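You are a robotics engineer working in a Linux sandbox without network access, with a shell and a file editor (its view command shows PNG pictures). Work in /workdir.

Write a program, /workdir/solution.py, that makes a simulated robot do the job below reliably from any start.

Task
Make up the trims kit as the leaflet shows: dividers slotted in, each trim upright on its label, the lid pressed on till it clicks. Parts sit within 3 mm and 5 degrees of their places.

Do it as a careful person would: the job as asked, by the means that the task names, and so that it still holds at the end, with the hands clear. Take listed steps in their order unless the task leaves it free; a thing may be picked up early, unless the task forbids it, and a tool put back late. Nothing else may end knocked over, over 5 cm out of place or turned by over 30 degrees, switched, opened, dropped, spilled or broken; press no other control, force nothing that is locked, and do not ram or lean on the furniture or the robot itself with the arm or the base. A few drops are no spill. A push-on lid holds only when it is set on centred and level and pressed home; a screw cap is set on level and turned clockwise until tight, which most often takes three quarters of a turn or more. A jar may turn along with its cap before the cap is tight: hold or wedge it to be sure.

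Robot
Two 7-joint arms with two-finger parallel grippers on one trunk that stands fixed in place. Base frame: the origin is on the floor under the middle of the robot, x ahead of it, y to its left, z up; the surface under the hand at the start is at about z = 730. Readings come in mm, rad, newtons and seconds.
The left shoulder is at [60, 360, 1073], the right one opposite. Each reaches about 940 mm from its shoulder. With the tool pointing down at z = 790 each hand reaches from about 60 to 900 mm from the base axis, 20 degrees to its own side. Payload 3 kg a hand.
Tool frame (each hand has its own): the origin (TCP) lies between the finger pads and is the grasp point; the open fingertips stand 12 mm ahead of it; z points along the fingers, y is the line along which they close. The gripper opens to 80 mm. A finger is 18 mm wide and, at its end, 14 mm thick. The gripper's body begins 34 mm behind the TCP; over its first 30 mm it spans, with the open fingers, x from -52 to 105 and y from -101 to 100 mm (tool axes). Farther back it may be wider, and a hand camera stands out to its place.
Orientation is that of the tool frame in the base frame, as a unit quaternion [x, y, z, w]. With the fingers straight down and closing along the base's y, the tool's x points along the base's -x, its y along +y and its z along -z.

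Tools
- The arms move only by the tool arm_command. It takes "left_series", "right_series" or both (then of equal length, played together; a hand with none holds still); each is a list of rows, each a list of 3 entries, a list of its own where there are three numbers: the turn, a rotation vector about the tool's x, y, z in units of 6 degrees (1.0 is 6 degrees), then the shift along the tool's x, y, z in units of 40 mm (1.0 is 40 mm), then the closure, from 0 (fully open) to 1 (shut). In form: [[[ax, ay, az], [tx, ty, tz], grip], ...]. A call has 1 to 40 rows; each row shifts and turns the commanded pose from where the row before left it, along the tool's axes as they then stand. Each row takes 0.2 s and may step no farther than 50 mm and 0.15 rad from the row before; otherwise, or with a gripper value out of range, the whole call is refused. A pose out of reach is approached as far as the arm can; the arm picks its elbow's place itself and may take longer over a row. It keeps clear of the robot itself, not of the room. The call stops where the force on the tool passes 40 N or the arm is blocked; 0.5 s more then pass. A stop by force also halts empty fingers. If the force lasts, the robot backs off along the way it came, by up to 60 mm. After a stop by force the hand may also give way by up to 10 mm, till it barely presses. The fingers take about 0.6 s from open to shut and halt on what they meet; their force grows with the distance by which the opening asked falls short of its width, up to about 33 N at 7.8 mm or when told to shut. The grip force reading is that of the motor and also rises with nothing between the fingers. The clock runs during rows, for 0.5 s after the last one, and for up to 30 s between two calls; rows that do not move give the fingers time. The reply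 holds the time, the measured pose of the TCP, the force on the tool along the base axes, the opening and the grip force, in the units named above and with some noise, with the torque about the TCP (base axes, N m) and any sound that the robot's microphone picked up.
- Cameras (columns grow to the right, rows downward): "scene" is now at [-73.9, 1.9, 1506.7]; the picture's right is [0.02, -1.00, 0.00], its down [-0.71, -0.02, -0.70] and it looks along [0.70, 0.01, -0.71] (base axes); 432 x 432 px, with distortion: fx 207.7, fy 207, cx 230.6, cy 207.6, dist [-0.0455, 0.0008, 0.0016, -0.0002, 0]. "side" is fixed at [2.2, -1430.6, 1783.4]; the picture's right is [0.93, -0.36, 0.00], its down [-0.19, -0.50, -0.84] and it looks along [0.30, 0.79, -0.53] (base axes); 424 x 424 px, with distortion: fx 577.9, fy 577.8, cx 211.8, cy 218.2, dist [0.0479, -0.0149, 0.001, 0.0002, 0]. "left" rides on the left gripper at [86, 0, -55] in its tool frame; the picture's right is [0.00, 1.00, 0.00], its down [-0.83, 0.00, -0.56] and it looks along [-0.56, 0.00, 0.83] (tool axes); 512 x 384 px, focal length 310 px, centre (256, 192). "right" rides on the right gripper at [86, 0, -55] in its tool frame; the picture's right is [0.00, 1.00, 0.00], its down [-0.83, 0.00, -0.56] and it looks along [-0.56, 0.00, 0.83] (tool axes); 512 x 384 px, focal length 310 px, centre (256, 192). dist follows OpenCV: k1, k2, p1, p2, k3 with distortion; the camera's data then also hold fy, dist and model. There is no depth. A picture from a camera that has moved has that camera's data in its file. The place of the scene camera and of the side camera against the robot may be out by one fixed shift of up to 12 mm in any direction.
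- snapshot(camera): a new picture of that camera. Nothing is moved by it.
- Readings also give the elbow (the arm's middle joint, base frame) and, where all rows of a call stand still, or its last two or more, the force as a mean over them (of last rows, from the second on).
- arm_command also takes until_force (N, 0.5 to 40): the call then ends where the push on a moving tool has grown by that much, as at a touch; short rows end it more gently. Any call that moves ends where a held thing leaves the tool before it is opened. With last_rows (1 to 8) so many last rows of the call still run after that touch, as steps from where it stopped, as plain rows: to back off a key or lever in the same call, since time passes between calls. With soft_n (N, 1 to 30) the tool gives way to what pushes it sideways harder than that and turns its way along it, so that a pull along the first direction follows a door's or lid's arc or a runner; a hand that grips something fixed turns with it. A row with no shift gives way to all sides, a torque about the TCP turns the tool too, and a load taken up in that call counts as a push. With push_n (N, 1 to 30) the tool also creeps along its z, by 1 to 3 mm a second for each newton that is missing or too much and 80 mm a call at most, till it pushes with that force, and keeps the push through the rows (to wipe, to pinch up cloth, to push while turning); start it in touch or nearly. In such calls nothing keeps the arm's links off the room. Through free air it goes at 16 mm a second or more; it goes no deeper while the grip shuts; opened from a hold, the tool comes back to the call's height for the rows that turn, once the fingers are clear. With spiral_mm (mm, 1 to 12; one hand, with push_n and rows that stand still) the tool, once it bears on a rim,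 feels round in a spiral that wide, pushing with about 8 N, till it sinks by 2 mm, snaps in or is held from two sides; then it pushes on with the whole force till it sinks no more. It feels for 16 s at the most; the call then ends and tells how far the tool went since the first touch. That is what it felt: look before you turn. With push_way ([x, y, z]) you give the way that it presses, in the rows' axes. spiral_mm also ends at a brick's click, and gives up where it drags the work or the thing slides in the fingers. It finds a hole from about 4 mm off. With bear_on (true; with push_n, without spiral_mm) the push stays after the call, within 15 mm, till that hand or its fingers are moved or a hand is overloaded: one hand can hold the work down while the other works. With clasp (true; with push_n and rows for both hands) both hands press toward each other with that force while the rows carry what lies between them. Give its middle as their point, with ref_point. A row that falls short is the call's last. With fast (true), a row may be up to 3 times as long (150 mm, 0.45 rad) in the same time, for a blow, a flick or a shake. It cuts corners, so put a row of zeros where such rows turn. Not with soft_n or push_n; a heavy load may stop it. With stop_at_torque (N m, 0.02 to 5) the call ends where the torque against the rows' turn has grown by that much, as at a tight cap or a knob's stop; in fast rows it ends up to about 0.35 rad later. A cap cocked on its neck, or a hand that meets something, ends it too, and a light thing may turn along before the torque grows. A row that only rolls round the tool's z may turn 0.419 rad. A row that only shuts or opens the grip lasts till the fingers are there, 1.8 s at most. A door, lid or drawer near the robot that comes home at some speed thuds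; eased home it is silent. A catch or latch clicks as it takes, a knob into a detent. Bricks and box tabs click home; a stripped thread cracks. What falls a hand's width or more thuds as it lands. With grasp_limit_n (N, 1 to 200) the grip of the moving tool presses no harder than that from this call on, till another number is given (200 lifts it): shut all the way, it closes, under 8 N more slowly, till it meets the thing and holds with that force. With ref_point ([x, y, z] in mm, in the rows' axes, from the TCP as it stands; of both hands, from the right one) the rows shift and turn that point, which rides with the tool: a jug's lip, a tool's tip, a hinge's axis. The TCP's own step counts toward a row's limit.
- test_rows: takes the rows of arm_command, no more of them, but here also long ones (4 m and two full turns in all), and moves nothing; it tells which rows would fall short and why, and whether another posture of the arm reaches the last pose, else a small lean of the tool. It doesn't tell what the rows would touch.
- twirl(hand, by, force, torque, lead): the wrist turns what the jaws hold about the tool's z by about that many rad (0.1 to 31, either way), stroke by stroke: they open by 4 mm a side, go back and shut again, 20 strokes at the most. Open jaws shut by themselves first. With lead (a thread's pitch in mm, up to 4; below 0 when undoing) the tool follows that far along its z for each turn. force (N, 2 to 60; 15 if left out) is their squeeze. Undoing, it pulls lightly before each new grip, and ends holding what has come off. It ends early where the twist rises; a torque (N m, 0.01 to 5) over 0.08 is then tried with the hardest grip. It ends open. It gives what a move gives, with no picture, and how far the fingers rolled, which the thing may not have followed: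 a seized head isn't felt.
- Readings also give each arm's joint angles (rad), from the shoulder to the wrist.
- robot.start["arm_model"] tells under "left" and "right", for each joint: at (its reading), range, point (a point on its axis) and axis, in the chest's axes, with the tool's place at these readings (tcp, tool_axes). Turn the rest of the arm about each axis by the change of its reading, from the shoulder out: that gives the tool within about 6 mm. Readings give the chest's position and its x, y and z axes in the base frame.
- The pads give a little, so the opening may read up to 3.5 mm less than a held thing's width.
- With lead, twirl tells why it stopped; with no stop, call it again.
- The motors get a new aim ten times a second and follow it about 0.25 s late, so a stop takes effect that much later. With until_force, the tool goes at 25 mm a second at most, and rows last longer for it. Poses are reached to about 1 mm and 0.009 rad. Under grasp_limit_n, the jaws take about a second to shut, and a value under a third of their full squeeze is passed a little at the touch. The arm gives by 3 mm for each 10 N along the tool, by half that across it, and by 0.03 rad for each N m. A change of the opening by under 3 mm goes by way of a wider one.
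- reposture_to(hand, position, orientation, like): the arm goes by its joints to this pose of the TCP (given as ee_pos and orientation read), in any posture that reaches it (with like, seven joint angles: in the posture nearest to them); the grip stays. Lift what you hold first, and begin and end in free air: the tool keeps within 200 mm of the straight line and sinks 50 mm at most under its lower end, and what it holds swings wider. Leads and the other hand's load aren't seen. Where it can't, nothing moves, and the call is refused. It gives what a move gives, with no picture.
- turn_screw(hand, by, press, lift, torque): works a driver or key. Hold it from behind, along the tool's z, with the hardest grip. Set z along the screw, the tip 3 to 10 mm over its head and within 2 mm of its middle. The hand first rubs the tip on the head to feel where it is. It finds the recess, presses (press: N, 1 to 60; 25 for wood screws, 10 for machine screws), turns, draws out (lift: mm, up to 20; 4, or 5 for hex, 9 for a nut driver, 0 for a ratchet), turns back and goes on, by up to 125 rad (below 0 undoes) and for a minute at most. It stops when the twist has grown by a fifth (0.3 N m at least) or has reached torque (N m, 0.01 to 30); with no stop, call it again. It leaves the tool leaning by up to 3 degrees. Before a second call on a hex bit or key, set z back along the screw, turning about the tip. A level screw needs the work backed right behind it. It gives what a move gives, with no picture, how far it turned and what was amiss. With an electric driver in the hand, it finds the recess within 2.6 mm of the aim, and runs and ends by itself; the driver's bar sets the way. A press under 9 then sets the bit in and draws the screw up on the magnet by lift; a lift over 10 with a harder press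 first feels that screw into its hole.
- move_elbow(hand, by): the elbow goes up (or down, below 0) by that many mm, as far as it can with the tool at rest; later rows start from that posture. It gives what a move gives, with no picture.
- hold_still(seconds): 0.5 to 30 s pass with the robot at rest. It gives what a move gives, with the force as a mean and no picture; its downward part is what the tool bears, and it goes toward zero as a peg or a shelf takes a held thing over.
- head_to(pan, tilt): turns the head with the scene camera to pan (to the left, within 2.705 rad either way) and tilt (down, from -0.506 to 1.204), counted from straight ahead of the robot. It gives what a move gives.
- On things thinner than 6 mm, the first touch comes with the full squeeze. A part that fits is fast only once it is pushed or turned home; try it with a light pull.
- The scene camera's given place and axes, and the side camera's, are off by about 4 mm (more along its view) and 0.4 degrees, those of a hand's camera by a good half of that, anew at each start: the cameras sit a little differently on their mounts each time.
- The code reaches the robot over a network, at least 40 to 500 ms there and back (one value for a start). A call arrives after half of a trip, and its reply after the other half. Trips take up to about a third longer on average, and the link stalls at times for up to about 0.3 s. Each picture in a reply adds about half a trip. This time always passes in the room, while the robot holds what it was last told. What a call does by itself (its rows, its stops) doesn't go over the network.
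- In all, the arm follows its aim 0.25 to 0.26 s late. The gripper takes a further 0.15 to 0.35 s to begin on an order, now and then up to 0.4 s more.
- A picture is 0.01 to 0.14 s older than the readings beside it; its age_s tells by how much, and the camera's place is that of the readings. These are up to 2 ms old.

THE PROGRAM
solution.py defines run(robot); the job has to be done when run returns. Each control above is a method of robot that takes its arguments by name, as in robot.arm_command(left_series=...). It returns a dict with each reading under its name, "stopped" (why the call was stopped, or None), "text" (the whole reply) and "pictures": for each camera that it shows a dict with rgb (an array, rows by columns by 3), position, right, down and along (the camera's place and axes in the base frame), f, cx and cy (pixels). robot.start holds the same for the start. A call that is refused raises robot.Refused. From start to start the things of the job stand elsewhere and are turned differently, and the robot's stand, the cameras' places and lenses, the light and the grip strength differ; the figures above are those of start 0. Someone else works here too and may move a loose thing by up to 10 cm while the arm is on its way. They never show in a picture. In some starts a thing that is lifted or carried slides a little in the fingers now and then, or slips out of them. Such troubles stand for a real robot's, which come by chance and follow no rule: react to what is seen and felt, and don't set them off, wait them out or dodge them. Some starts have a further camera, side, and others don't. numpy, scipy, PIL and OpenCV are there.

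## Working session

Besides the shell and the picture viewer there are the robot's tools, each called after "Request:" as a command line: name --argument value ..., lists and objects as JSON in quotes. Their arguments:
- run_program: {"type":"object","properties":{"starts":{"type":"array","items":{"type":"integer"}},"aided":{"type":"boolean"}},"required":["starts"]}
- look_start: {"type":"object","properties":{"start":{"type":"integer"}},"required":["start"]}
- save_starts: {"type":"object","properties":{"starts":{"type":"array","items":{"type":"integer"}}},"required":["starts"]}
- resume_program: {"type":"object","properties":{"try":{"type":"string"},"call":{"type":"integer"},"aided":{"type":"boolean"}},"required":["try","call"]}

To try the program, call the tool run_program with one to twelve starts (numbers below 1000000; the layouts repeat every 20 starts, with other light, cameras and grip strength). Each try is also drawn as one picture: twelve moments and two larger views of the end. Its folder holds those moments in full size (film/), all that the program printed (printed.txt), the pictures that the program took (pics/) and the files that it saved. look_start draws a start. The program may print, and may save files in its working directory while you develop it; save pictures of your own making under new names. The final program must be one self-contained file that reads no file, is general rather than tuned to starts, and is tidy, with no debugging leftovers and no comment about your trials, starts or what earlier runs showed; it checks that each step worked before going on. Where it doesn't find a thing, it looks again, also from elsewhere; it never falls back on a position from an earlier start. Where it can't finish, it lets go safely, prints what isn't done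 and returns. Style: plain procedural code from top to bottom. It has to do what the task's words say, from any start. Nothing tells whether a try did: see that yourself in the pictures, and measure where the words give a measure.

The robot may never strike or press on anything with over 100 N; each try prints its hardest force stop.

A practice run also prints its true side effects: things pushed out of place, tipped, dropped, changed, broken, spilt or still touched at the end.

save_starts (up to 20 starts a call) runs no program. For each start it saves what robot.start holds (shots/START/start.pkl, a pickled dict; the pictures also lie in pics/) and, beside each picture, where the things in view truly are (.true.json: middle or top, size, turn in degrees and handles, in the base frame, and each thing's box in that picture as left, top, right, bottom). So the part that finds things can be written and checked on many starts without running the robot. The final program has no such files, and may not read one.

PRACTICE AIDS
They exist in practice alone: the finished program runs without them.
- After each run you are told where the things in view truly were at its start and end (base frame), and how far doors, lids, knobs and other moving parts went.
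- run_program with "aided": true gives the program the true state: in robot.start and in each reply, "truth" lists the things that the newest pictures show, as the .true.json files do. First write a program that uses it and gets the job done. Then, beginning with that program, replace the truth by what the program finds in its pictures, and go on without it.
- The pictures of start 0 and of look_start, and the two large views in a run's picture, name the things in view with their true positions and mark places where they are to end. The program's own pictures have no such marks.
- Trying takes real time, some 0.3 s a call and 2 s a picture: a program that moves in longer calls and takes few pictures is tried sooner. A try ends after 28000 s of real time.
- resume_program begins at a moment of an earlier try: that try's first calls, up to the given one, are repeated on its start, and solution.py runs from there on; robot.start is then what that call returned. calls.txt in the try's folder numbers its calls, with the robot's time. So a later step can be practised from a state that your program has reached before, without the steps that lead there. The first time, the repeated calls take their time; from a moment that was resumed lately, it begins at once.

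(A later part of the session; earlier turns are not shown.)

```bash
cd /workdir && cat src/3_models.py
```

```text
# ---------------------------------------------------------------- the things of the job

BOARD = TABLE + 8
CASE_FLOOR, DIVIDER_TOP, RIM = TABLE + 6, TABLE + 46, TABLE + 52
CELL_X, CELL_Y = (-91.7, -30.5, 30.5, 91.7), 33.8
SLOTS = (-61.0, 0.0, 61.0)
# The places in the dividers' rack, from the middle of its board; the long one comes first.
RACK = ((-125, 0), (-92, 60), (-62, -60), (-32, 60))
# In the leaflet's order: the trim, its make, its colour, and the column and row of its label.
KIT = [("needle tube", "tube", "green", 3, 1), ("blue spool", "spool", "blue", 2, 1),
       ("red spool", "spool", "red", 1, 1), ("white spool", "spool", "white", 0, 1),
       ("press stud tin", "tin", "grey", 3, -1), ("orange button pot", "pot", "orange", 2, -1),
       ("size label roll", "roll", "yellow", 1, -1), ("elastic roll", "roll", "black", 0, -1)]
SPARES = [("pink spool", "spool", "pink"), ("purple button pot", "pot", "purple")]
# Radius, height, height of the cap, radii of the foot, the body and the top face, and circles drawn on that face.
MAKES = {"spool": (14, 38, 2.1, 14, 13.3, 14.1, (3.2,)), "tube": (12, 39, 9.4, 10.3, 11.2, 11.8, ()),
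         "pot": (17, 36, 6.2, 14.7, 16.2, 17, (11,)), "roll": (17, 30, 0, 17, 17, 17, (5.8, 8)),
         "tin": (17, 28, 8.9, 16.1, 16.7, 15.9, ())}


def new_thing(name, half, shape, rests, **more):
    """`rests` lists how it can lie: the tilt about its y axis in degrees and the height of its middle."""
    facts = dict(p=None, R=None, supports=(TABLE, BOARD), yaw_range=180.0, seeds=6000, two_ended=False,
                 lost=False, home=False, views=[])
    return SimpleNamespace(name=name, half=np.array(half, float), shape=shape, rests=rests, **{**facts, **more})


def trim_thing(name, make, colour, cell):
    radius, height, cap, foot, body, face, circles = MAKES[make]
    top = height / 2
    two_ended = make in ("spool", "roll")
    side_tone = {"tube": "white", "pot": "grey", "tin": None}.get(make, colour)
    edges, spots = [], []
    for d in spokes(2, -160, 160):
        edges += edge(body * d - (top - 2) * Z, body * d + (top - cap - 1) * Z, (X, X), 3)
    for end in (1, -1):
        full = end > 0 or two_ended
        edges += ring(face if full else foot, end * top, end * Z, 28)
        edges += [mark for circle in circles if full for mark in ring(circle, end * top, end * Z, 10, False)]
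        tone = "white" if make == "spool" else colour if full else "grey"
        spots += [((max(circles, default=0) + face) / 2 * d + end * top * Z, end * Z, tone)
                  for d in spokes(10 if full and make != "spool" else 2)]
        if make == "spool":
            marks = 4 if colour == "white" else 16
            edges += [(radius * d + end * (top - cap) * Z, np.cross(Z, d), end * Z, end * Z) for d in spokes(marks, -65, 65)]
            edges += [(12.8 * d + end * (top - cap) * Z, np.cross(Z, d), -end * Z, -end * Z) for d in spokes(marks, -60, 60)]
    if make == "tin":
        edges += ring(radius, top - 1, Z, 28)
    if make in ("tube", "pot"):
        edges += [(radius * d + (top - cap) * Z, np.cross(Z, d), d, d) for d in spokes(10, -80, 80)]
        spots += [(radius * d + (top - cap / 2) * Z, d, colour) for d in spokes(6, -60, 60)]
    if side_tone:
        spots += [(body * d + z * Z, d, side_tone) for d in spokes(3, -50, 50)
                  for z in np.linspace(7 - top, top - cap - 7, 4 if two_ended else 2)]
    rests = [(0, top), (90, radius)]
    in_cell = model([mark for mark in edges if mark[0][2] > top - 12], [spot for spot in spots if spot[0][2] > top - 12], True)
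    hull = np.concatenate([(radius + 2) * spokes(12) + end * (top + 2) * Z for end in (1, -1)])
    return new_thing(name, (radius, radius, top), model(edges, spots, True), rests, seeds=2500, two_ended=two_ended,
                     colour=colour, cell=cell, in_cell=in_cell, width=2 * radius, opaque=[hull])


def case_shape(slots):
    """The case as it looks with dividers in these slots."""
    edges = outline(-125, 125, -69, 69, 26) + outline(-122.1, 122.1, -66.1, 66.1, 26)
    edges += outline(-125, 125, -69, 69, -26, -Z, 12)
    spots = [(mark[0], Z, "case") for mark in outline(-123.5, 123.5, -67.5, 67.5, 26, pitch=25)]
    for _, _, colour, column, row in KIT:
        x, y = (column - 1.5) * 61.05, row * 33.85
        edges += outline(x - 24.9, x + 24.9, y - 25.65, y + 25.65, -19.6, pitch=16 if slots else 8)
        spots += [((x + a, y + b, -19.6), Z, colour) for a in (-15, 15) for b in (-17, 0)]
    for x, yaw in slots:
        along, across = (118 * X, Y) if yaw == 0 else (62 * Y, X)
        ends = [np.array([x, 0, 20]) + side * along for side in (1, -1)]
        edges += [mark for side in (1.6, -1.6) for mark in edge(ends[0] + side * across, ends[1] + side * across, pitch=9)]
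        spots += [(mark[0], Z, "cream") for mark in edge(*ends, pitch=20)]
    return model(edges, spots)


def divider_sides(half_length, notches, notched_edge):
    """A divider as it looks from any side, for when it has been dropped."""
    edges, spots = [], []
    for face in (Y, -Y):
        for side in (1, -1):
            corner = 1.5 * face + side * np.array([half_length, 0, 20])
            edges += edge(corner - side * 4 * X, corner - side * (2 * half_length - 4) * X, (face, side * Z), half_length / 9)
            edges += edge(corner - side * 4 * Z, corner - side * 36 * Z, (face, side * X), 3.5)
            edges += [mark for x in notches for mark in
                      edge(*(1.5 * face + (x + 1.8 * side, 0, z * notched_edge) for z in (2, 16)), (face, face), 3)]
        spots += [(1.5 * face + (x, 0, z), face, "cream") for x in np.linspace(6 - half_length, half_length - 6, 10) for z in (-14, 0, 14)]
    return model(edges, spots)


def divider_thing(name, half_length, notches, slot):
    """`notches` are those in its top edge; a divider with none has one from below."""
    sides = divider_sides(half_length, notches or (0,), 1 if notches else -1)
    edges = [mark for y in (1.45, -1.45) for mark in edge((4 - half_length, y, 20), (half_length - 4, y, 20))]
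    for side in (1, -1):
        edges += edge((4 - half_length, side * 1.5, -19.6), (half_length - 4, side * 1.5, -19.6), (side * Y, side * Y), 12)
        for x, z, face, pitch in ((half_length - 3.2, 20, Z, 0.3), (half_length, 17, side * X, 0.5), (half_length, -17, side * X, 0.5)):
            edges += edge((side * x, -1.1, z), (side * x, 1.1, z), (face, face), pitch)
        edges += [mark for y in (1, -1) for mark in
                  edge((side * half_length, y * 1.5, -14), (side * half_length, y * 1.5, 16), (y * Y, y * Y), 4)]
        edges += [mark for x in notches for mark in edge((x + side * 4.1, -1.1, 20), (x + side * 4.1, 1.1, 20), pitch=0.4)]
        # Marks set crosswise count against a fit whose top edges run on past its end.
        edges += [(np.array([side * (half_length + x), y, 20]), Y, Z, Z) for x in range(5, 35, 5) for y in (1.45, -1.45)]
    spots = [(mark[0], Z, "cream") for mark in edge((3 - half_length, 0, 20), (half_length - 3, 0, 20), pitch=8)]
    return new_thing(name, (half_length, 1.5, 20), model(edges, spots), [(0, 20)], supports=(BOARD,), seeds=12000,
                     slot=slot, sides=sides, width=3, opaque=[block(-half_length - 2, min(half_length, 60), -3, 3, -21, 21)])


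def lid_thing():
    edges = outline(-127.5, 127.5, -71.5, 71.5, -7.2, pitch=8) + outline(-127.5, 127.5, -71.5, 71.5, -14, -Z, 8)
    edges += [(p, way, -out, -out) for p, way, _, out in outline(-125.5, 125.5, -69.5, 69.5, -14, pitch=8)]
    edges += outline(-29.4, 29.4, -7.55, 7.55, 13, pitch=2.5) + outline(-30, 30, -8, 8, -1, -Z, 3)
    edges += [mark for x in (1, -1) for y in (1, -1) for mark in edge((x * 29.5, y * 7.6, 0), (x * 29.5, y * 7.6, 12), (x * X, y * Y), 4)]
    spots = [((x, y, 14), Z, "case") for x in np.linspace(-26, 26, 7) for y in (-4, 4)]
    return new_thing("lid", (127.5, 71.5, 14), model(edges, spots), [(0, 14)], supports=(TABLE, BOARD, RIM), width=16,
                     opaque=[block(-32, 32, -9, 9, -3, 15)])


def board_thing():
    spots = [((x, y, 4), Z, "board") for x in (-130, -45, 45, 130) for y in (-120, -40, 40, 120)]
    shape = model(outline(-145, 145, -135, 135, 4, pitch=8), spots)
    return new_thing("board", (145, 135, 4), shape, [(0, 4)], supports=(TABLE,), yaw_range=6.0, seeds=10000)


def leaflet_thing():
    corners = [(-40, -210, 150), (-40, -210, -150), (-40, 210, -150), (-40, 210, 150)]
    edges = [mark for a, b in zip(corners, corners[1:]) for mark in edge(a, b, (-X, -X), 8)]
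    spots = [((-40, y, z), -X, "white") for y in np.linspace(-200, 200, 12) for z in (-142, -120, -60, 0)]
    return new_thing("leaflet", (40, 210, 150), model(edges, spots), [(28, 114)], supports=(TABLE,), yaw_range=6.0)


def distance_to(thing, points):
    """How far the points lie outside the thing, in mm; below zero inside it."""
    local = np.abs((points - thing.p) @ thing.R)
    if thing.shape.turned:
        beyond = np.stack([np.hypot(local[..., 0], local[..., 1]), local[..., 2]], axis=-1) - thing.half[1:]
    else:
        beyond = local - thing.half
    return np.linalg.norm(beyond.clip(0), axis=-1) + beyond.max(axis=-1).clip(None, 0)


def hull_of(trim):
    return trim.p + trim.opaque[0] @ trim.R.T


def showing(views, thing, p):
    """The views whose frame the thing at p reaches into."""
    return [view for view in views if (np.abs(pixels(view, p) - view.centre)
            < view.centre + view.focal * thing.half.max() / np.linalg.norm(p - view.eye)).all()]


def tilt_of(R):
    return np.degrees(np.arccos(np.clip(R[2, 2], -1, 1)))


def nearest_eye(views, p):
    return min((view.eye for view in views), key=lambda eye: np.linalg.norm(p - eye))


def rest_on(views, thing, fit, tilt, height):
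    """The fit again, with the thing held to that tilt and its middle to that height."""
    heading = fit.R[:, 2] if tilt else fit.R[:, 0]
    R = rotation(Z * np.arctan2(heading[1], heading[0])) @ rotation(Y * np.radians(tilt))
    ray = fit.p - nearest_eye(views, fit.p)
    turn = 0 if thing.shape.turned and tilt != 90 else 40 / thing.half.max()
    return polish(views, thing.shape, (fit.p + ray * (height - fit.p[2]) / ray[2], R), (1, 1, 0, 0, 0, turn),
                  blurs=(1, 1, 1, 0, 0, 0, 0, 0), crowd=80)


def propped(views, lid, fit, count=4000):
    """For each of some heights, the likeliest pose of the lid with its handle on the same sight line and a side or end propped up."""
    supports = CHANCE.choice(lid.supports, count)
    slopes = CHANCE.choice([(34, 0), (0, 22), (4, 0)], count) * CHANCE.uniform(-1, 1, (count, 1)) * (supports < RIM)[:, None]
    angles = np.c_[slopes, np.full(count, np.degrees(np.arctan2(fit.R[1, 0], fit.R[0, 0])))]
    turns = Rotation.from_euler("xyz", CHANCE.normal(angles, (1, 1, 2)), degrees=True).as_matrix()
    eye = nearest_eye(views, fit.p)
    ray = fit.p + 10 * fit.R[:, 2] - eye
    heights = supports + np.abs(turns[:, 2]) @ lid.half + 10 * turns[:, 2, 2]
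    places = eye + np.outer((heights - eye[2]) / ray[2], ray) - 10 * turns[..., 2] + CHANCE.normal(0, 2.5, (count, 3))
    worth = merit(*match(views, lid.shape.sketch, places, turns, 3)[:2])
    bands = np.digitize(places[:, 2], TABLE + np.array([28, 40, 58]))
    return [(places[i], turns[i]) for i in (np.argmax(worth + 9 * (bands == band)) for band in range(4))]


def slide_about(views, thing, pose, spread):
    """A fit on the level, and a second one if the thing looks likelier farther along its length, where its edges repeat."""
    fit = polish(views, thing.shape, pose, spread, crowd=120)
    places = fit.p + np.outer(np.arange(-25, 26), fit.R[:, 0])
    best = places[merit(*match(views, thing.shape, places, np.tile(fit.R, (len(places), 1, 1)), 1)[:2]).argmax()]
    if np.linalg.norm(best - fit.p) < 3:
        return [fit]
    return [fit, polish(views, thing.shape, (best, fit.R), np.array(spread) / 3, blurs=(1, 1, 1, 0, 0, 0, 0, 0), crowd=80)]


def refit(views, thing, pose, loose=3.0):
    """Fits of the thing near the given pose; those in which it has only slid, or rests flat, count for more."""
    turn = min(8.0, 35 * loose / thing.half.max())
    slid = [] if thing.shape.turned else slide_about(views, thing, pose, (loose, loose, 0, 0, 0, turn))
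    if len(thing.supports) == 1:
        return slid
    tip = turn if thing.shape.turned else 1.5
    spread, blurs = (loose, loose, loose, tip, tip, 0 if thing.shape.turned else turn), (2,) * 4 + (1,) * 5 + (0,) * 9
    fits = [polish(views, thing.shape, pose, spread, pose[1], blurs)]
    if not thing.shape.turned:
        fits += [polish(views, thing.shape, seed, spread, seed[1], blurs) for seed in propped(views, thing, fits[0])]
    for fit in fits:
        if fit.R[2, 2] < (0 if thing.two_ended else -0.7):
            fit.R = fit.R @ rotation(np.pi * X)
        askew = min(abs(tilt_of(fit.R) - tilt) for tilt, _ in thing.rests)
        fit.quality *= 0.75 if thing.shape.turned and askew < 11 else 0.88
    best = max(fits, key=lambda fit: fit.merit)
    return slid + fits + [rest_on(views, thing, best, tilt, support + height) for tilt, height in thing.rests for support in thing.supports
                          if abs(tilt_of(best.R) - tilt) < 35 and abs(support + height - best.p[2]) < 14]


def in_work_area(p):
    return (np.abs(p[..., :2] - (660, 0)) < (380, 720)).all(axis=-1)


def sighted(view, columns, rows):
    """Where the sight lines through these pixels come down among the things on the table."""
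    rays = np.c_[(np.c_[columns, rows] - view.centre) / view.focal, np.ones(len(rows))] @ view.axes
    return view.eye + rays * (TABLE + 22 - view.eye[2]) / np.minimum(rays[:, 2:], -1e-3)


def guesses(view, thing, others):
    """Poses that put some spot of the thing onto a pixel of its tone."""
    shape, tones = thing.shape, view.tones[1::2, 1::2].reshape(-1, 4)
    rows, columns = np.mgrid[1:view.tones.shape[0]:2, 1:view.tones.shape[1]:2].reshape(2, -1)
    spots = CHANCE.integers(len(shape.tones), size=len(tones))
    lit = tones[:, :3] - shape.turned * CHANCE.random((len(tones), 1), np.float32) * SIDE_SHADE
    fitting = likeness(lit, shape.tones[spots]) * tones[:, 3] > np.maximum(0.35, likeness(tones, TONES["wood"]))
    ground = sighted(view, columns[fitting], rows[fitting])
    rays, wanted = ground - view.eye, in_work_area(ground)
    for other in others:
        wanted[wanted] = distance_to(other, ground[wanted]) > (14 if other.half[2] > 22 else 2)
    if wanted.sum() < 4:
        return np.zeros((0, 3)), np.zeros((0, 3, 3))
    pick = CHANCE.choice(np.flatnonzero(wanted), min(thing.seeds, thing.seeds * wanted.sum() // 150))
    rests = thing.rests + ([thing.rests[0], (22, thing.rests[0][1])] if shape.turned else [])
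    tilts, heights = np.array(rests, float)[CHANCE.integers(len(rests), size=len(pick))].T
    yaws = CHANCE.uniform(-thing.yaw_range, thing.yaw_range, len(pick))
    turns = Rotation.from_euler("yz", np.c_[tilts, yaws], degrees=True).as_matrix()
    arms = turns @ shape.points[shape.count + spots[fitting][pick], :, None]
    levels = CHANCE.choice(thing.supports, len(pick)) + heights + arms[:, 2, 0]
    return view.eye + rays[pick] * ((levels - view.eye[2]) / rays[pick, 2])[:, None] - arms[..., 0], turns


def apart(thing, pose, other_pose):
    """Whether two poses of a thing are too far from each other to be the same find."""
    return (np.abs((other_pose[0] - pose[0]) @ pose[1]) > 0.7 * thing.half + 6).any()


def wood_share(views, p, radius):
    """How much of a circle round p looks like bare wood, in the view that shows most of it so."""
    circle = np.r_[p[:2], TABLE + 4] + radius * spokes(24)
    shares = [0.0]
    for view in views:
        u, v = pixels(view, circle).astype(np.float32).T[:, None]
        seen = cv2.remap(view.tones, u.copy(), v.copy(), cv2.INTER_LINEAR)[0]
        shares.append(((likeness(seen, TONES["wood"]) > 0.3) * seen[:, 3]).sum() / max(seen[:, 3].sum(), 12))
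    return max(shares)


def plausible(views, thing, p, others):
    """Whether the thing can be at p: at a height where it may rest, and not within another thing."""
    heights = [height for _, height in thing.rests]
    return (in_work_area(p) and TABLE + min(heights) - 5 < p[2] < max(thing.supports) + max(heights) + 14
            and all(distance_to(other, p) > 6 for other in others)
            and (not thing.shape.turned or wood_share(views, p, 45) > 0.25))


def search(views, thing, others, leads=10):
    """Where the thing may be in these views, away from the other things."""
    if thing.shape.turned:
        views = [hide(view, [hull_of(other) for other in others if other.shape.turned and (other.p - view.eye) @ view.axes[2] > 30])
                 for view in views]
    found = []
    for view in views:
        places, turns = guesses(view, thing, others)
        for shape, keep in ((thing.shape.sketch.sketch, 300), (thing.shape, 100)) if len(places) else ():
            edges, tones, share = match([view], shape, places, turns, 2 + (thing.half[1] > 60))
            worth = (edges + 0.1) * tones * np.minimum(1, share / 0.25)
            best = np.argsort(-worth)[:keep]
            worth, places, turns = worth[best], places[best], turns[best]
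        found += zip(worth, places, turns) if len(places) else []
    starts = []
    for _, p, R in sorted(found, key=lambda lead: -lead[0]):
        if (len(starts) < leads and sum(not apart(thing, start, (p, R)) for start in starts) < 4
                and plausible(views, thing, p, others)):
            starts.append((p, R))
    turn = min(15.0, 200 / thing.half.max())
    spread = (4, 4, 3, turn, turn, 0) if thing.shape.turned else (6, 6, 0, 0, 0, turn)
    rough = [polish(showing(views, thing, p), thing.shape, (p, R), spread, R if thing.shape.turned else np.eye(3),
                    blurs=(3, 3, 2, 2, 2, 1, 1, 1), crowd=64) for p, R in starts]
    chosen = []
    for lead in sorted(rough, key=lambda one: -one.quality):
        if len(chosen) < max(2, leads // 5) and all(apart(thing, pose, (lead.p, lead.R)) for pose in chosen):
            chosen.append((lead.p, lead.R))
    fits = [fit for pose in chosen for fit in refit(showing(views, thing, pose[0]) or views, thing, pose, 2.0)]
    return [fit for fit in fits if plausible(views, thing, fit.p, others)]


def tumbles(view, divider, reach, count=30000):
    """Poses of a dropped divider, within reach of its last place, that lay a long side along some edge in the view."""
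    field = view.edges[2] / 4096
    creamy = cv2.dilate(likeness(view.tones[..., :3] - 0.3 * SIDE_SHADE, TONES["cream"]), np.ones((5, 5))) > 0.2
    rows, columns = np.nonzero(creamy & (np.hypot(field[..., 0], field[..., 1]) > 0.4))
    normal = np.arctan2(field[rows, columns, 1], field[rows, columns, 0]) / 2
    here, onward = (sighted(view, columns - step * np.sin(normal), rows + step * np.cos(normal)) for step in (0, 3))
    wanted = np.flatnonzero(in_work_area(here) & (np.linalg.norm(here - divider.p, axis=1) < reach + divider.half[0]))
    pick = CHANCE.choice(wanted, count if len(wanted) else 0)

    def any_of(*spans):
        return CHANCE.choice(spans, (len(pick), 1)) * CHANCE.uniform(-1, 1, (len(pick), 1))

    rays, ways = here[pick] - view.eye, onward[pick] - here[pick]
    ways = ways / np.linalg.norm(ways, axis=1)[:, None] + any_of(0.05, 0.6, 0.6) * rays / rays[:, 2:]
    slopes, yaws = np.arctan2(ways[:, 2], np.hypot(ways[:, 0], ways[:, 1])), np.arctan2(ways[:, 1], ways[:, 0])
    turns = Rotation.from_euler("xyz", np.c_[any_of(0.3, 2.2, 2.2, 2.2), -slopes, yaws]).as_matrix()
    arms = any_of(divider.half[0]) * turns[..., 0] + 20 * turns[..., 2]
    levels = CHANCE.choice([TABLE, BOARD, BOARD, DIVIDER_TOP - 4], len(pick)) + np.abs(turns[:, 2]) @ divider.half + arms[:, 2]
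    places = view.eye + rays * ((levels - view.eye[2]) / rays[:, 2])[:, None] - arms
    near = np.linalg.norm(places - divider.p, axis=1) < reach
    return places[near], turns[near]


def search_dropped(views, divider, others, reach, brood=8):
    """The best fit of a divider that may lie anyhow: many guesses improve side by side, and the worse ones fall away."""
    bare = [hide(view, [one.p + block(*np.outer(one.half + 3, (-1, 1)).ravel()) @ one.R.T for one in others]) for view in views]

    def worth(shape, places, turns):
        edges, tones, share = match(bare, shape, places, turns, 2)
        return edges * np.sqrt(tones) * np.minimum(1, share / 0.9)

    crowd = [guess for guess in (tumbles(view, divider, reach) for view in bare) if len(guess[0])]
    if not crowd:
        return None
    best = np.argsort(-np.concatenate([worth(divider.sides.sketch.sketch, *guess) for guess in crowd]))[:2000]
    places, turns = (np.concatenate(column)[best] for column in zip(*crowd))
    for stage in range(16):
        spread = np.r_[12, 5, 5, 0.25, 6 / divider.half[0], 6 / divider.half[0]] * 0.93 ** stage
        steps = CHANCE.normal(0, spread, (len(places), brood, 6)) * CHANCE.integers(2, size=(len(places), brood, 6))
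        steps[:, 0] = 0
        places = (places[:, None] + steps[..., :3] @ turns.transpose(0, 2, 1)).reshape(-1, 3)
        turns = turns.repeat(brood, axis=0) @ rotation(steps[..., 3:].reshape(-1, 3))
        worths = worth(divider.sides if stage > 7 else divider.sides.sketch.sketch, places, turns).reshape(-1, brood)
        best = (brood * np.arange(len(worths)) + worths.argmax(axis=1))[np.argsort(-worths.max(axis=1))[:int(0.82 * len(worths)) + 1]]
        places, turns = places[best], turns[best]
    leads = [i for i in range(len(places)) if (np.linalg.norm(places[:i] - places[i], axis=1) > 12).all()][:4]
    return max((polish(views, divider.sides, (places[i], turns[i] @ turned(X, flip)), (3, 2, 2, 6, 2, 2), turns[i])
                for i in leads for flip in (0, 180)), key=lambda fit: fit.edges * np.sqrt(fit.tones))
```

```bash
cd /workdir && cat src/4_room.py
```

```text
# ---------------------------------------------------------------- keeping clear of things

def block(x0, x1, y0, y1, z0, z1, pitch=1000.0):
    """Points on the surface of a box; just its corners unless a pitch is given."""
    spans = ((x0, x1), (y0, y1), (z0, z1))
    grid = np.stack(np.meshgrid(*(np.linspace(a, b, 2 + int(abs(b - a) / pitch)) for a, b in spans)), axis=-1).reshape(-1, 3)
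    return grid[(grid[:, :, None] == np.array(spans)).any(axis=(1, 2))]


def finger_blocks(gap, margin=0.0, pitch=1000.0):
    parts = ((9, 14.3, -5, TIP), (10, 21, -16, -5), (12, 26, -34, -16))
    return [block(-half - margin, half + margin, side * (gap / 2 - margin / 2), side * (gap / 2 + thick + margin),
                  back, front + margin, pitch) for half, thick, back, front in parts for side in (1, -1)]


BODY = np.concatenate([block(-22, 22, -101, 101, -50, -34, 14), block(-32, 32, -103, 103, -100, -50, 22),
                       block(-52, -28, -17, 17, -80, -44, 13), block(70, 107, -22, 22, -85, -46, 13),
                       block(30, 70, -20, 20, -85, -56, 20), block(-48, 48, -48, 48, -250, -100, 45),
                       [mark[0] for mark in outline(-22, 22, -101, 101, -34, pitch=4)]])


def hand_points(gap, load=None):
    """Points on the hand and on what it holds, in the tool frame."""
    parts = [BODY, *finger_blocks(gap, pitch=8.0)]
    if load:
        (a, b, c) = load.thing.half
        parts.append(load.p + block(-a, a, -b, b, -c, c, max(a, b) / 5 + 6) @ load.R.T)
    return np.concatenate(parts)


def standing_about(job, *but):
    """The things outside the case whose place is known, other than these and the one in the hand."""
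    left_out = (*but, job.load and job.load.thing)
    return [thing for thing in job.things
            if thing.p is not None and not thing.lost and not thing.home and all(thing is not one for one in left_out)]


def in_parts(job):
    """The things about, with the hollow case, the lid and the racks' posts as their parts."""
    boxes = [(job.case, (0, 0, -23), (125, 69, 3)), (job.lid, (0, 0, -8), (127.5, 71.5, 6)), (job.lid, (0, 0, 0), (30, 8, 14))]
    boxes += [(job.case, *wall) for side in (1, -1) for wall in (((0, 67 * side, 0), (125, 2.5, 26)), ((123 * side, 0, 0), (2.5, 69, 26)))]
    boxes += [(job.case, (one.slot[0], 0, 0), (2.5, 65, 20) if one.slot[1] else (121, 2.5, 20)) for one in job.dividers if one.home]
    boxes += [(board, (x, y + side * span, 10), (8.5, 6, 6))
              for board in job.boards for (x, y), span in zip(RACK, (90, 40, 40, 40)) for side in (1, -1)]
    return standing_about(job, job.case, job.lid) + [
        SimpleNamespace(name="part", p=thing.p + thing.R @ middle, R=thing.R, half=np.array(half), shape=thing.shape)
        for thing, middle, half in boxes if thing.p is not None]


def clearance(things, points, places, turns):
    """For each tool pose, how far the points stay from the table and the things."""
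    world = (places[:, None] + points @ turns.transpose(0, 2, 1)).astype(np.float32)
    room = world[..., 2].min(axis=1) - TABLE
    for thing in things:
        near = np.flatnonzero(distance_to(thing, places) < 260)
        low = world[near, :, 2].min(axis=0, initial=np.inf) < thing.p[2] + np.abs(thing.R[2]) @ thing.half + 45
        if low.any():
            room[near] = np.minimum(room[near], distance_to(thing, world[near][:, low]).min(axis=1))
    return room


def free_shift(points, others, margin, wanted):
    """The shortest wanted shift along the table that takes the points no closer to the others than the margin, or than they are."""
    gaps = sorted(((distance_to(other, points).min(), other) for other in others), key=lambda gap: gap[0])
    for offset in sorted((np.array([x, y, 0.0]) for x in range(-200, 101, 10) for y in range(-200, 201, 10)), key=np.linalg.norm):
        swept = points + np.linspace(1, 0, 15, endpoint=False)[:, None, None] * offset
        if all(distance_to(other, swept).min() > min(margin, gap - 0.5) for gap, other in gaps if gap < 300) and wanted(offset):
            return offset
    return None


def take_turn(job, hand):
    """One hand works at a time; the other one gets out of its way."""
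    if job.busy not in (None, hand):
        park(job, job.busy)
    job.busy = hand


def travel(job, hand, p, R):
    """Go up, across above everything and down to the pose."""
    take_turn(job, hand)
    start = tool(job, hand)
    load = job.load if job.load and job.load.hand == hand else None
    points = hand_points(gap_of(job, hand), load)
    for height in range(835, 1000, 25):
        over_start, over_goal = (np.r_[place[:2], max(height, place[2])] for place in (start[0], p))
        across = line(hand, (over_start, start[1]), (over_goal, R), 32.0 if load else 44.0)
        places, turns = (np.array(column) for column in zip(*across))
        lowest = (places[:, 2:] + turns[:, 2] @ points.T).min()
        if lowest > RIM + 12 and clearance(standing_about(job), points, places, turns).min() > 12:
            break
    up = line(hand, start, (over_start, start[1]), 25.0) if over_start[2] > start[0][2] else []
    down = line(hand, (over_goal, R), (p, R), 25.0) if over_goal[2] > p[2] else []
    play(job, {hand: up + across + down})


def elbow_swing(job, hand):
    return abs(job.reply[hand + "_joint angles"][2])


def park(job, hand):
    """Take the hand aside and, if its elbow has wandered round, give the arm its easy posture again."""
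    travel(job, hand, PARKED[hand], DOWN)
    if elbow_swing(job, hand) > 0.7 and np.linalg.norm(tool(job, hand)[0] - PARKED[hand]) < 50:
        with suppress(job.robot.Refused):
            job.reply = job.robot.reposture_to(hand=hand, position=PARKED[hand].tolist(), orientation=[0, 1, 0, 0], like=PARKED_JOINTS)
    job.busy = None


# ---------------------------------------------------------------- looking

def aim_view(job, view):
    """Give the view its camera's place, from the tool's pose and the camera's mount as far as it is known."""
    (p, R), mount = view.tool, job.mount[view.hand]
    view.eye = p + R @ (CAMERA_PLACE + mount[:3])
    view.axes = CAMERA_AXES @ (R @ rotation(np.radians(mount[3:]))).T
    return view


def photograph(job, hand):
    picture = job.robot.snapshot(camera=hand)["pictures"][hand]
    rgb = np.asarray(picture["rgb"])
    return aim_view(job, SimpleNamespace(hand=hand, rgb=rgb, focal=picture["f"], centre=(np.array(rgb.shape[1::-1]) - 1) / 2,
                                         tool=tool(job, hand), gap=gap_of(job, hand)))


def prepare(job, view, target=None):
    """Make the picture ready for matching, without the fingers, their load and trims that may hide the target."""
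    blockers = finger_blocks(view.gap, 2.5)
    if job.load and job.load.hand == view.hand and target is not job.load.thing:
        blockers += [job.load.p + corners @ job.load.R.T for corners in job.load.thing.opaque]
    blockers = [view.tool[0] + corners @ view.tool[1].T for corners in blockers]
    if target and not (job.load and target is job.load.thing):
        blockers += [hull_of(other) for other in standing_about(job, target) if other.shape.turned
                     and 30 < (other.p - view.eye) @ view.axes[2] < (target.p - view.eye) @ view.axes[2]]
    return hide(develop(view, job.wood[view.hand]), blockers)


def look(job, hand, target=None):
    return prepare(job, photograph(job, hand), target)


def survey(job):
    """Pictures of the whole table from both hands."""
    if job.busy:
        park(job, job.busy)
    views = []
    for x, pitch, right_y, left_y in ((420, 15, -480, 160), (420, 15, -160, 480), (560, 10, 0, 570),
                                      (560, 10, -320, 280), (710, 0, -480, 160), (710, 0, -160, 480)):
        goals = {hand: (np.array([x, y, 985.0]), turned(Y, pitch) @ DOWN) for hand, y in zip(HANDS, (left_y, right_y))}
        play(job, {hand: line(hand, tool(job, hand), goal, 44.0) for hand, goal in goals.items()})
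        views += [photograph(job, hand) for hand in HANDS]
    play(job, {hand: line(hand, tool(job, hand), (PARKED[hand], DOWN), 44.0) for hand in HANDS})
    for hand in HANDS:
        middles = [tones_of(view.rgb)[60:260, 60:450, 1:].reshape(-1, 2) for view in views if view.hand == hand]
        job.wood.setdefault(hand, np.median(np.concatenate(middles), axis=0))
    job.survey = [prepare(job, view) for view in views]
    return job.survey


def look_at(job, hand, target, distance, wrist=0.0, slant=15.0):
    """A picture of the target from about that far, with the wrist turned and the sight line slanted by about so many degrees."""
    leans = np.radians([(a, b) for a in range(-36, 37, 9) for b in range(-36, 37, 9) if np.hypot(a, b) < 42])
    options = [(attitude(easy_yaw(hand, target) + np.radians(wrist * share), lean), distance + more,
                (1 - share) * 90 + np.degrees(np.linalg.norm(lean)) * 0.6 + more / 4)
               for lean in leans for share in (1, 0.6, 0) for more in (0, 50, 110)]
    turns, distances, cost = (np.array(column) for column in zip(*options))
    sight = turns @ CAMERA_AXES[2]
    places = target - sight * distances[:, None] - turns @ CAMERA_PLACE
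    cost += np.abs(np.degrees(np.arccos(-sight[:, 2])) - slant)
    usable = np.flatnonzero(within_reach(hand, places, turns, 10) & (places[:, 2] > RIM + 55) & (places[:, 2] < 1030))
    points = hand_points(gap_of(job, hand), job.load if job.load and job.load.hand == hand else None)
    for i in usable[np.argsort(cost[usable])][:40]:
        if clearance(standing_about(job), points, places[i:i + 1], turns[i:i + 1])[0] > 30 and arm_can(job, hand, [(places[i], turns[i])]):
            travel(job, hand, places[i], turns[i])
            return [look(job, hand)]
    return []


def convincing(job, views, thing, fit, doubt=0.0):
    """Whether the fit is good, and no trim of the same make has tones that suit it better by more than `doubt`."""
    rivals = [match(views, other.shape, fit.p[None], fit.R[None], 0)[1][0] - doubt for other in job.things
              if other is not thing and other.shape.turned and np.array_equal(other.half, thing.half)]
    return fit.edges > 0.36 and fit.tones > max([0.22] + rivals) and fit.share > 0.12


def borne_out(job, thing, fit):
    """False if the fit has the lid cut into the case, or a trim tilted or at the wrong height where it has only one level to rest on."""
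    if thing is job.lid:
        return distance_to(job.case, fit.p + block(-125, 125, -69, 69, -3, -3, 20) @ fit.R.T).min() > -4
    if not thing.shape.turned or any(board.p is None for board in job.boards):
        return True
    beyond = min((np.abs((fit.p - board.p) @ board.R) - board.half)[:2].max() for board in job.boards)
    level = BOARD if beyond < 0 else TABLE
    return abs(beyond) < 25 or any(abs(tilt_of(fit.R) - tilt) < 4 and abs(fit.p[2] - level - height) < 2 for tilt, height in thing.rests)


def recognise(job, thing, views):
    """Bring the thing's pose up to date from these views, wherever it is in them; False if it isn't there."""
    def best():
        return max(fits, key=lambda fit: fit.quality * (1 if borne_out(job, thing, fit) else 0.7))

    near = showing(views, thing, thing.p) if thing.p is not None and not thing.lost else []
    fits = [fit for fit in refit(near, thing, (thing.p, thing.R)) if convincing(job, near, thing, fit, 0.1)] if near else []
    if not fits or np.linalg.norm(best().p - thing.p) > (6 if thing.shape.turned else 2.5):
        may_lie_on = job.case if thing is job.lid and thing.lost else None
        others = [other for other in standing_about(job, thing, may_lie_on) if (other.name == "board") == (thing.name == "board")]
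        fits += [fit for fit in search(views, thing, others) if convincing(job, showing(views, thing, fit.p), thing, fit)]
    if not fits:
        return False
    # One view leaves the lid's height and tilt unsure, so earlier ones count too while it has not moved.
    if thing is job.lid and near and np.linalg.norm(best().p - thing.p) < 6 and abs(best().R[:, 0] @ thing.R[:, 1]) < 0.035:
        views = showing(thing.views + views, thing, thing.p)
        fits = refit(views, thing, (thing.p, thing.R))
    thing.p, thing.R, thing.lost, thing.views = best().p, best().R, False, views
    return True


def find_again(job, hand, thing):
    """Look for a thing that isn't where it was: from above its last place, then all over the table."""
    thing.lost = True
    for wrist in (0, 100, -100) if thing.p is not None else ():
        if recognise(job, thing, look_at(job, hand, thing.p, 310, wrist, 33)):
            return
    if not recognise(job, thing, survey(job)):
        raise Mishap(f"the {thing.name} is nowhere to be seen")


def in_case(job, x, y, z):
    return np.r_[(job.case.p + job.case.R @ (x, y, 0))[:2], z]


def seat_of(job, divider):
    return in_case(job, divider.slot[0], 0, CASE_FLOOR + 20), job.case.R @ turned(Z, divider.slot[1])


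def dropped_in(job, views, divider, others):
    """The fit of a dropped divider that lies in the open or, half hidden, has fallen some way into its slot; else None."""
    for reach in (120, 200):
        fit = search_dropped(views, divider, others, reach)
        if fit and fit.edges > 0.62 and fit.tones > 0.3 and fit.share > 0.7:
            return fit
    p, R = seat_of(job, divider)
    fits = [polish(views, divider.shape, (p, R), (1, 1, 1, 0, 0, 1)), polish(views, divider.sides, (p + 20 * Z, R), (3, 2, 2, 3, 2, 2), R)]
    return max((fit for fit in fits if fit.quality > 0.14), key=lambda fit: fit.quality, default=None)


def find_dropped(job, divider):
    """Find a dropped divider in views from three sides: round its last place, the case and the likeliest find on the whole table."""
    others = [one for one in job.dividers if one.p is not None and not one.lost]
    for place in [divider.p] * (divider.p is not None) + [job.case.p, None]:
        divider.p = job.case.p if place is None else place
        if place is None:
            divider.p = getattr(search_dropped(survey(job), divider, others, 900), "p", divider.p)
        views = [view for wrist in (0, 100, -100) for view in look_at(job, nearest_hand(divider), divider.p, 300, wrist, 30)]
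        recognise(job, job.case, views)
        fit = dropped_in(job, views, divider, others)
        if fit:
            divider.p, divider.R = fit.p, fit.R
            return
    raise Mishap(f"the {divider.name} is nowhere to be seen")


def calibrate(job):
    """Work out how each camera sits on its hand, from how the case appears from several sides."""
    case, views = job.case, list(job.survey)
    for _ in range(3):
        for hand in HANDS:
            for wrist in (100, 0, -100):
                views += look_at(job, hand, case.p - 20 * Z, 220, wrist * SIDE[hand])
        sights = []
        for view in showing(views, case, case.p):
            fit = polish([view], case.shape, (case.p, case.R), (3.5, 3.5, 3, 0.4, 0.4, 0.8), blurs=(3, 3) + (2,) * 4 + (1,) * 4 + (0,) * 12)
            if fit.share > 0.5 and fit.edges > 0.55:
                sights.append((view, view.axes @ (fit.p - view.eye), view.axes @ fit.R, fit.share * 220 / np.linalg.norm(fit.p - view.eye)))

        def misfit(unknowns):
            job.mount = dict(zip(HANDS, unknowns[:12].reshape(2, 6)))
            p, R = case.p + np.r_[unknowns[12:14], 0], turned(Z, unknowns[14]) @ case.R
            errors = [0.2 * unknowns[:12] / np.tile(np.repeat([2.5, 0.25], 3), 2)]
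            for view, seen_p, seen_R, weight in sights:
                aim_view(job, view)
                errors += [weight * (view.eye + seen_p @ view.axes - p), weight * np.degrees(rotvec(view.axes.T @ seen_R @ R.T)) * (1, 1, 2)]
            return np.concatenate(errors)

        solved = least_squares(misfit, np.zeros(15)).x
        errors = misfit(solved)
        counts = [sum(view.hand == hand and not any(view is old for old in job.survey) for view, *_ in sights) for hand in HANDS]
        if np.abs(errors).max() < 1.0 and min(counts) >= 1 and sum(counts) >= 4:
            case.p, case.R = case.p + np.r_[solved[12:14], 0], turned(Z, solved[14]) @ case.R
            for view in job.survey:
                aim_view(job, view)
            return
        job.mount = {hand: np.zeros(6) for hand in HANDS}
        find_again(job, job.busy, case)
        views = []
    raise Mishap("the cameras could not be checked against the case")


def find_in_rack(job, divider, place):
    """Whether the survey shows the divider at that place of a rack on one of the boards."""
    for board in job.boards:
        if board.p is not None:
            p, R = board.p + board.R @ (*place, 24), board.R @ turned(Z, 90)
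            if match(showing(job.survey, divider, p), divider.shape, p[None], R[None], 1)[0][0] > 0.22:
                divider.p, divider.R = p, R
                return True
    return False


def take_stock(job):
    """Find the case, check the cameras on it, and then find everything else, the plainest things first."""
    survey(job)
    if not recognise(job, job.case, job.survey):
        find_again(job, "right", job.case)
    recognise(job, job.leaflet, job.survey)
    calibrate(job)
    for thing in (job.leaflet, job.lid, *job.boards):
        recognise(job, thing, job.survey)
    for divider, place in zip(job.dividers, RACK):
        if not find_in_rack(job, divider, place):
            recognise(job, divider, job.survey)
    for thing in job.things:
        if thing.shape.turned:
            recognise(job, thing, job.survey)
```

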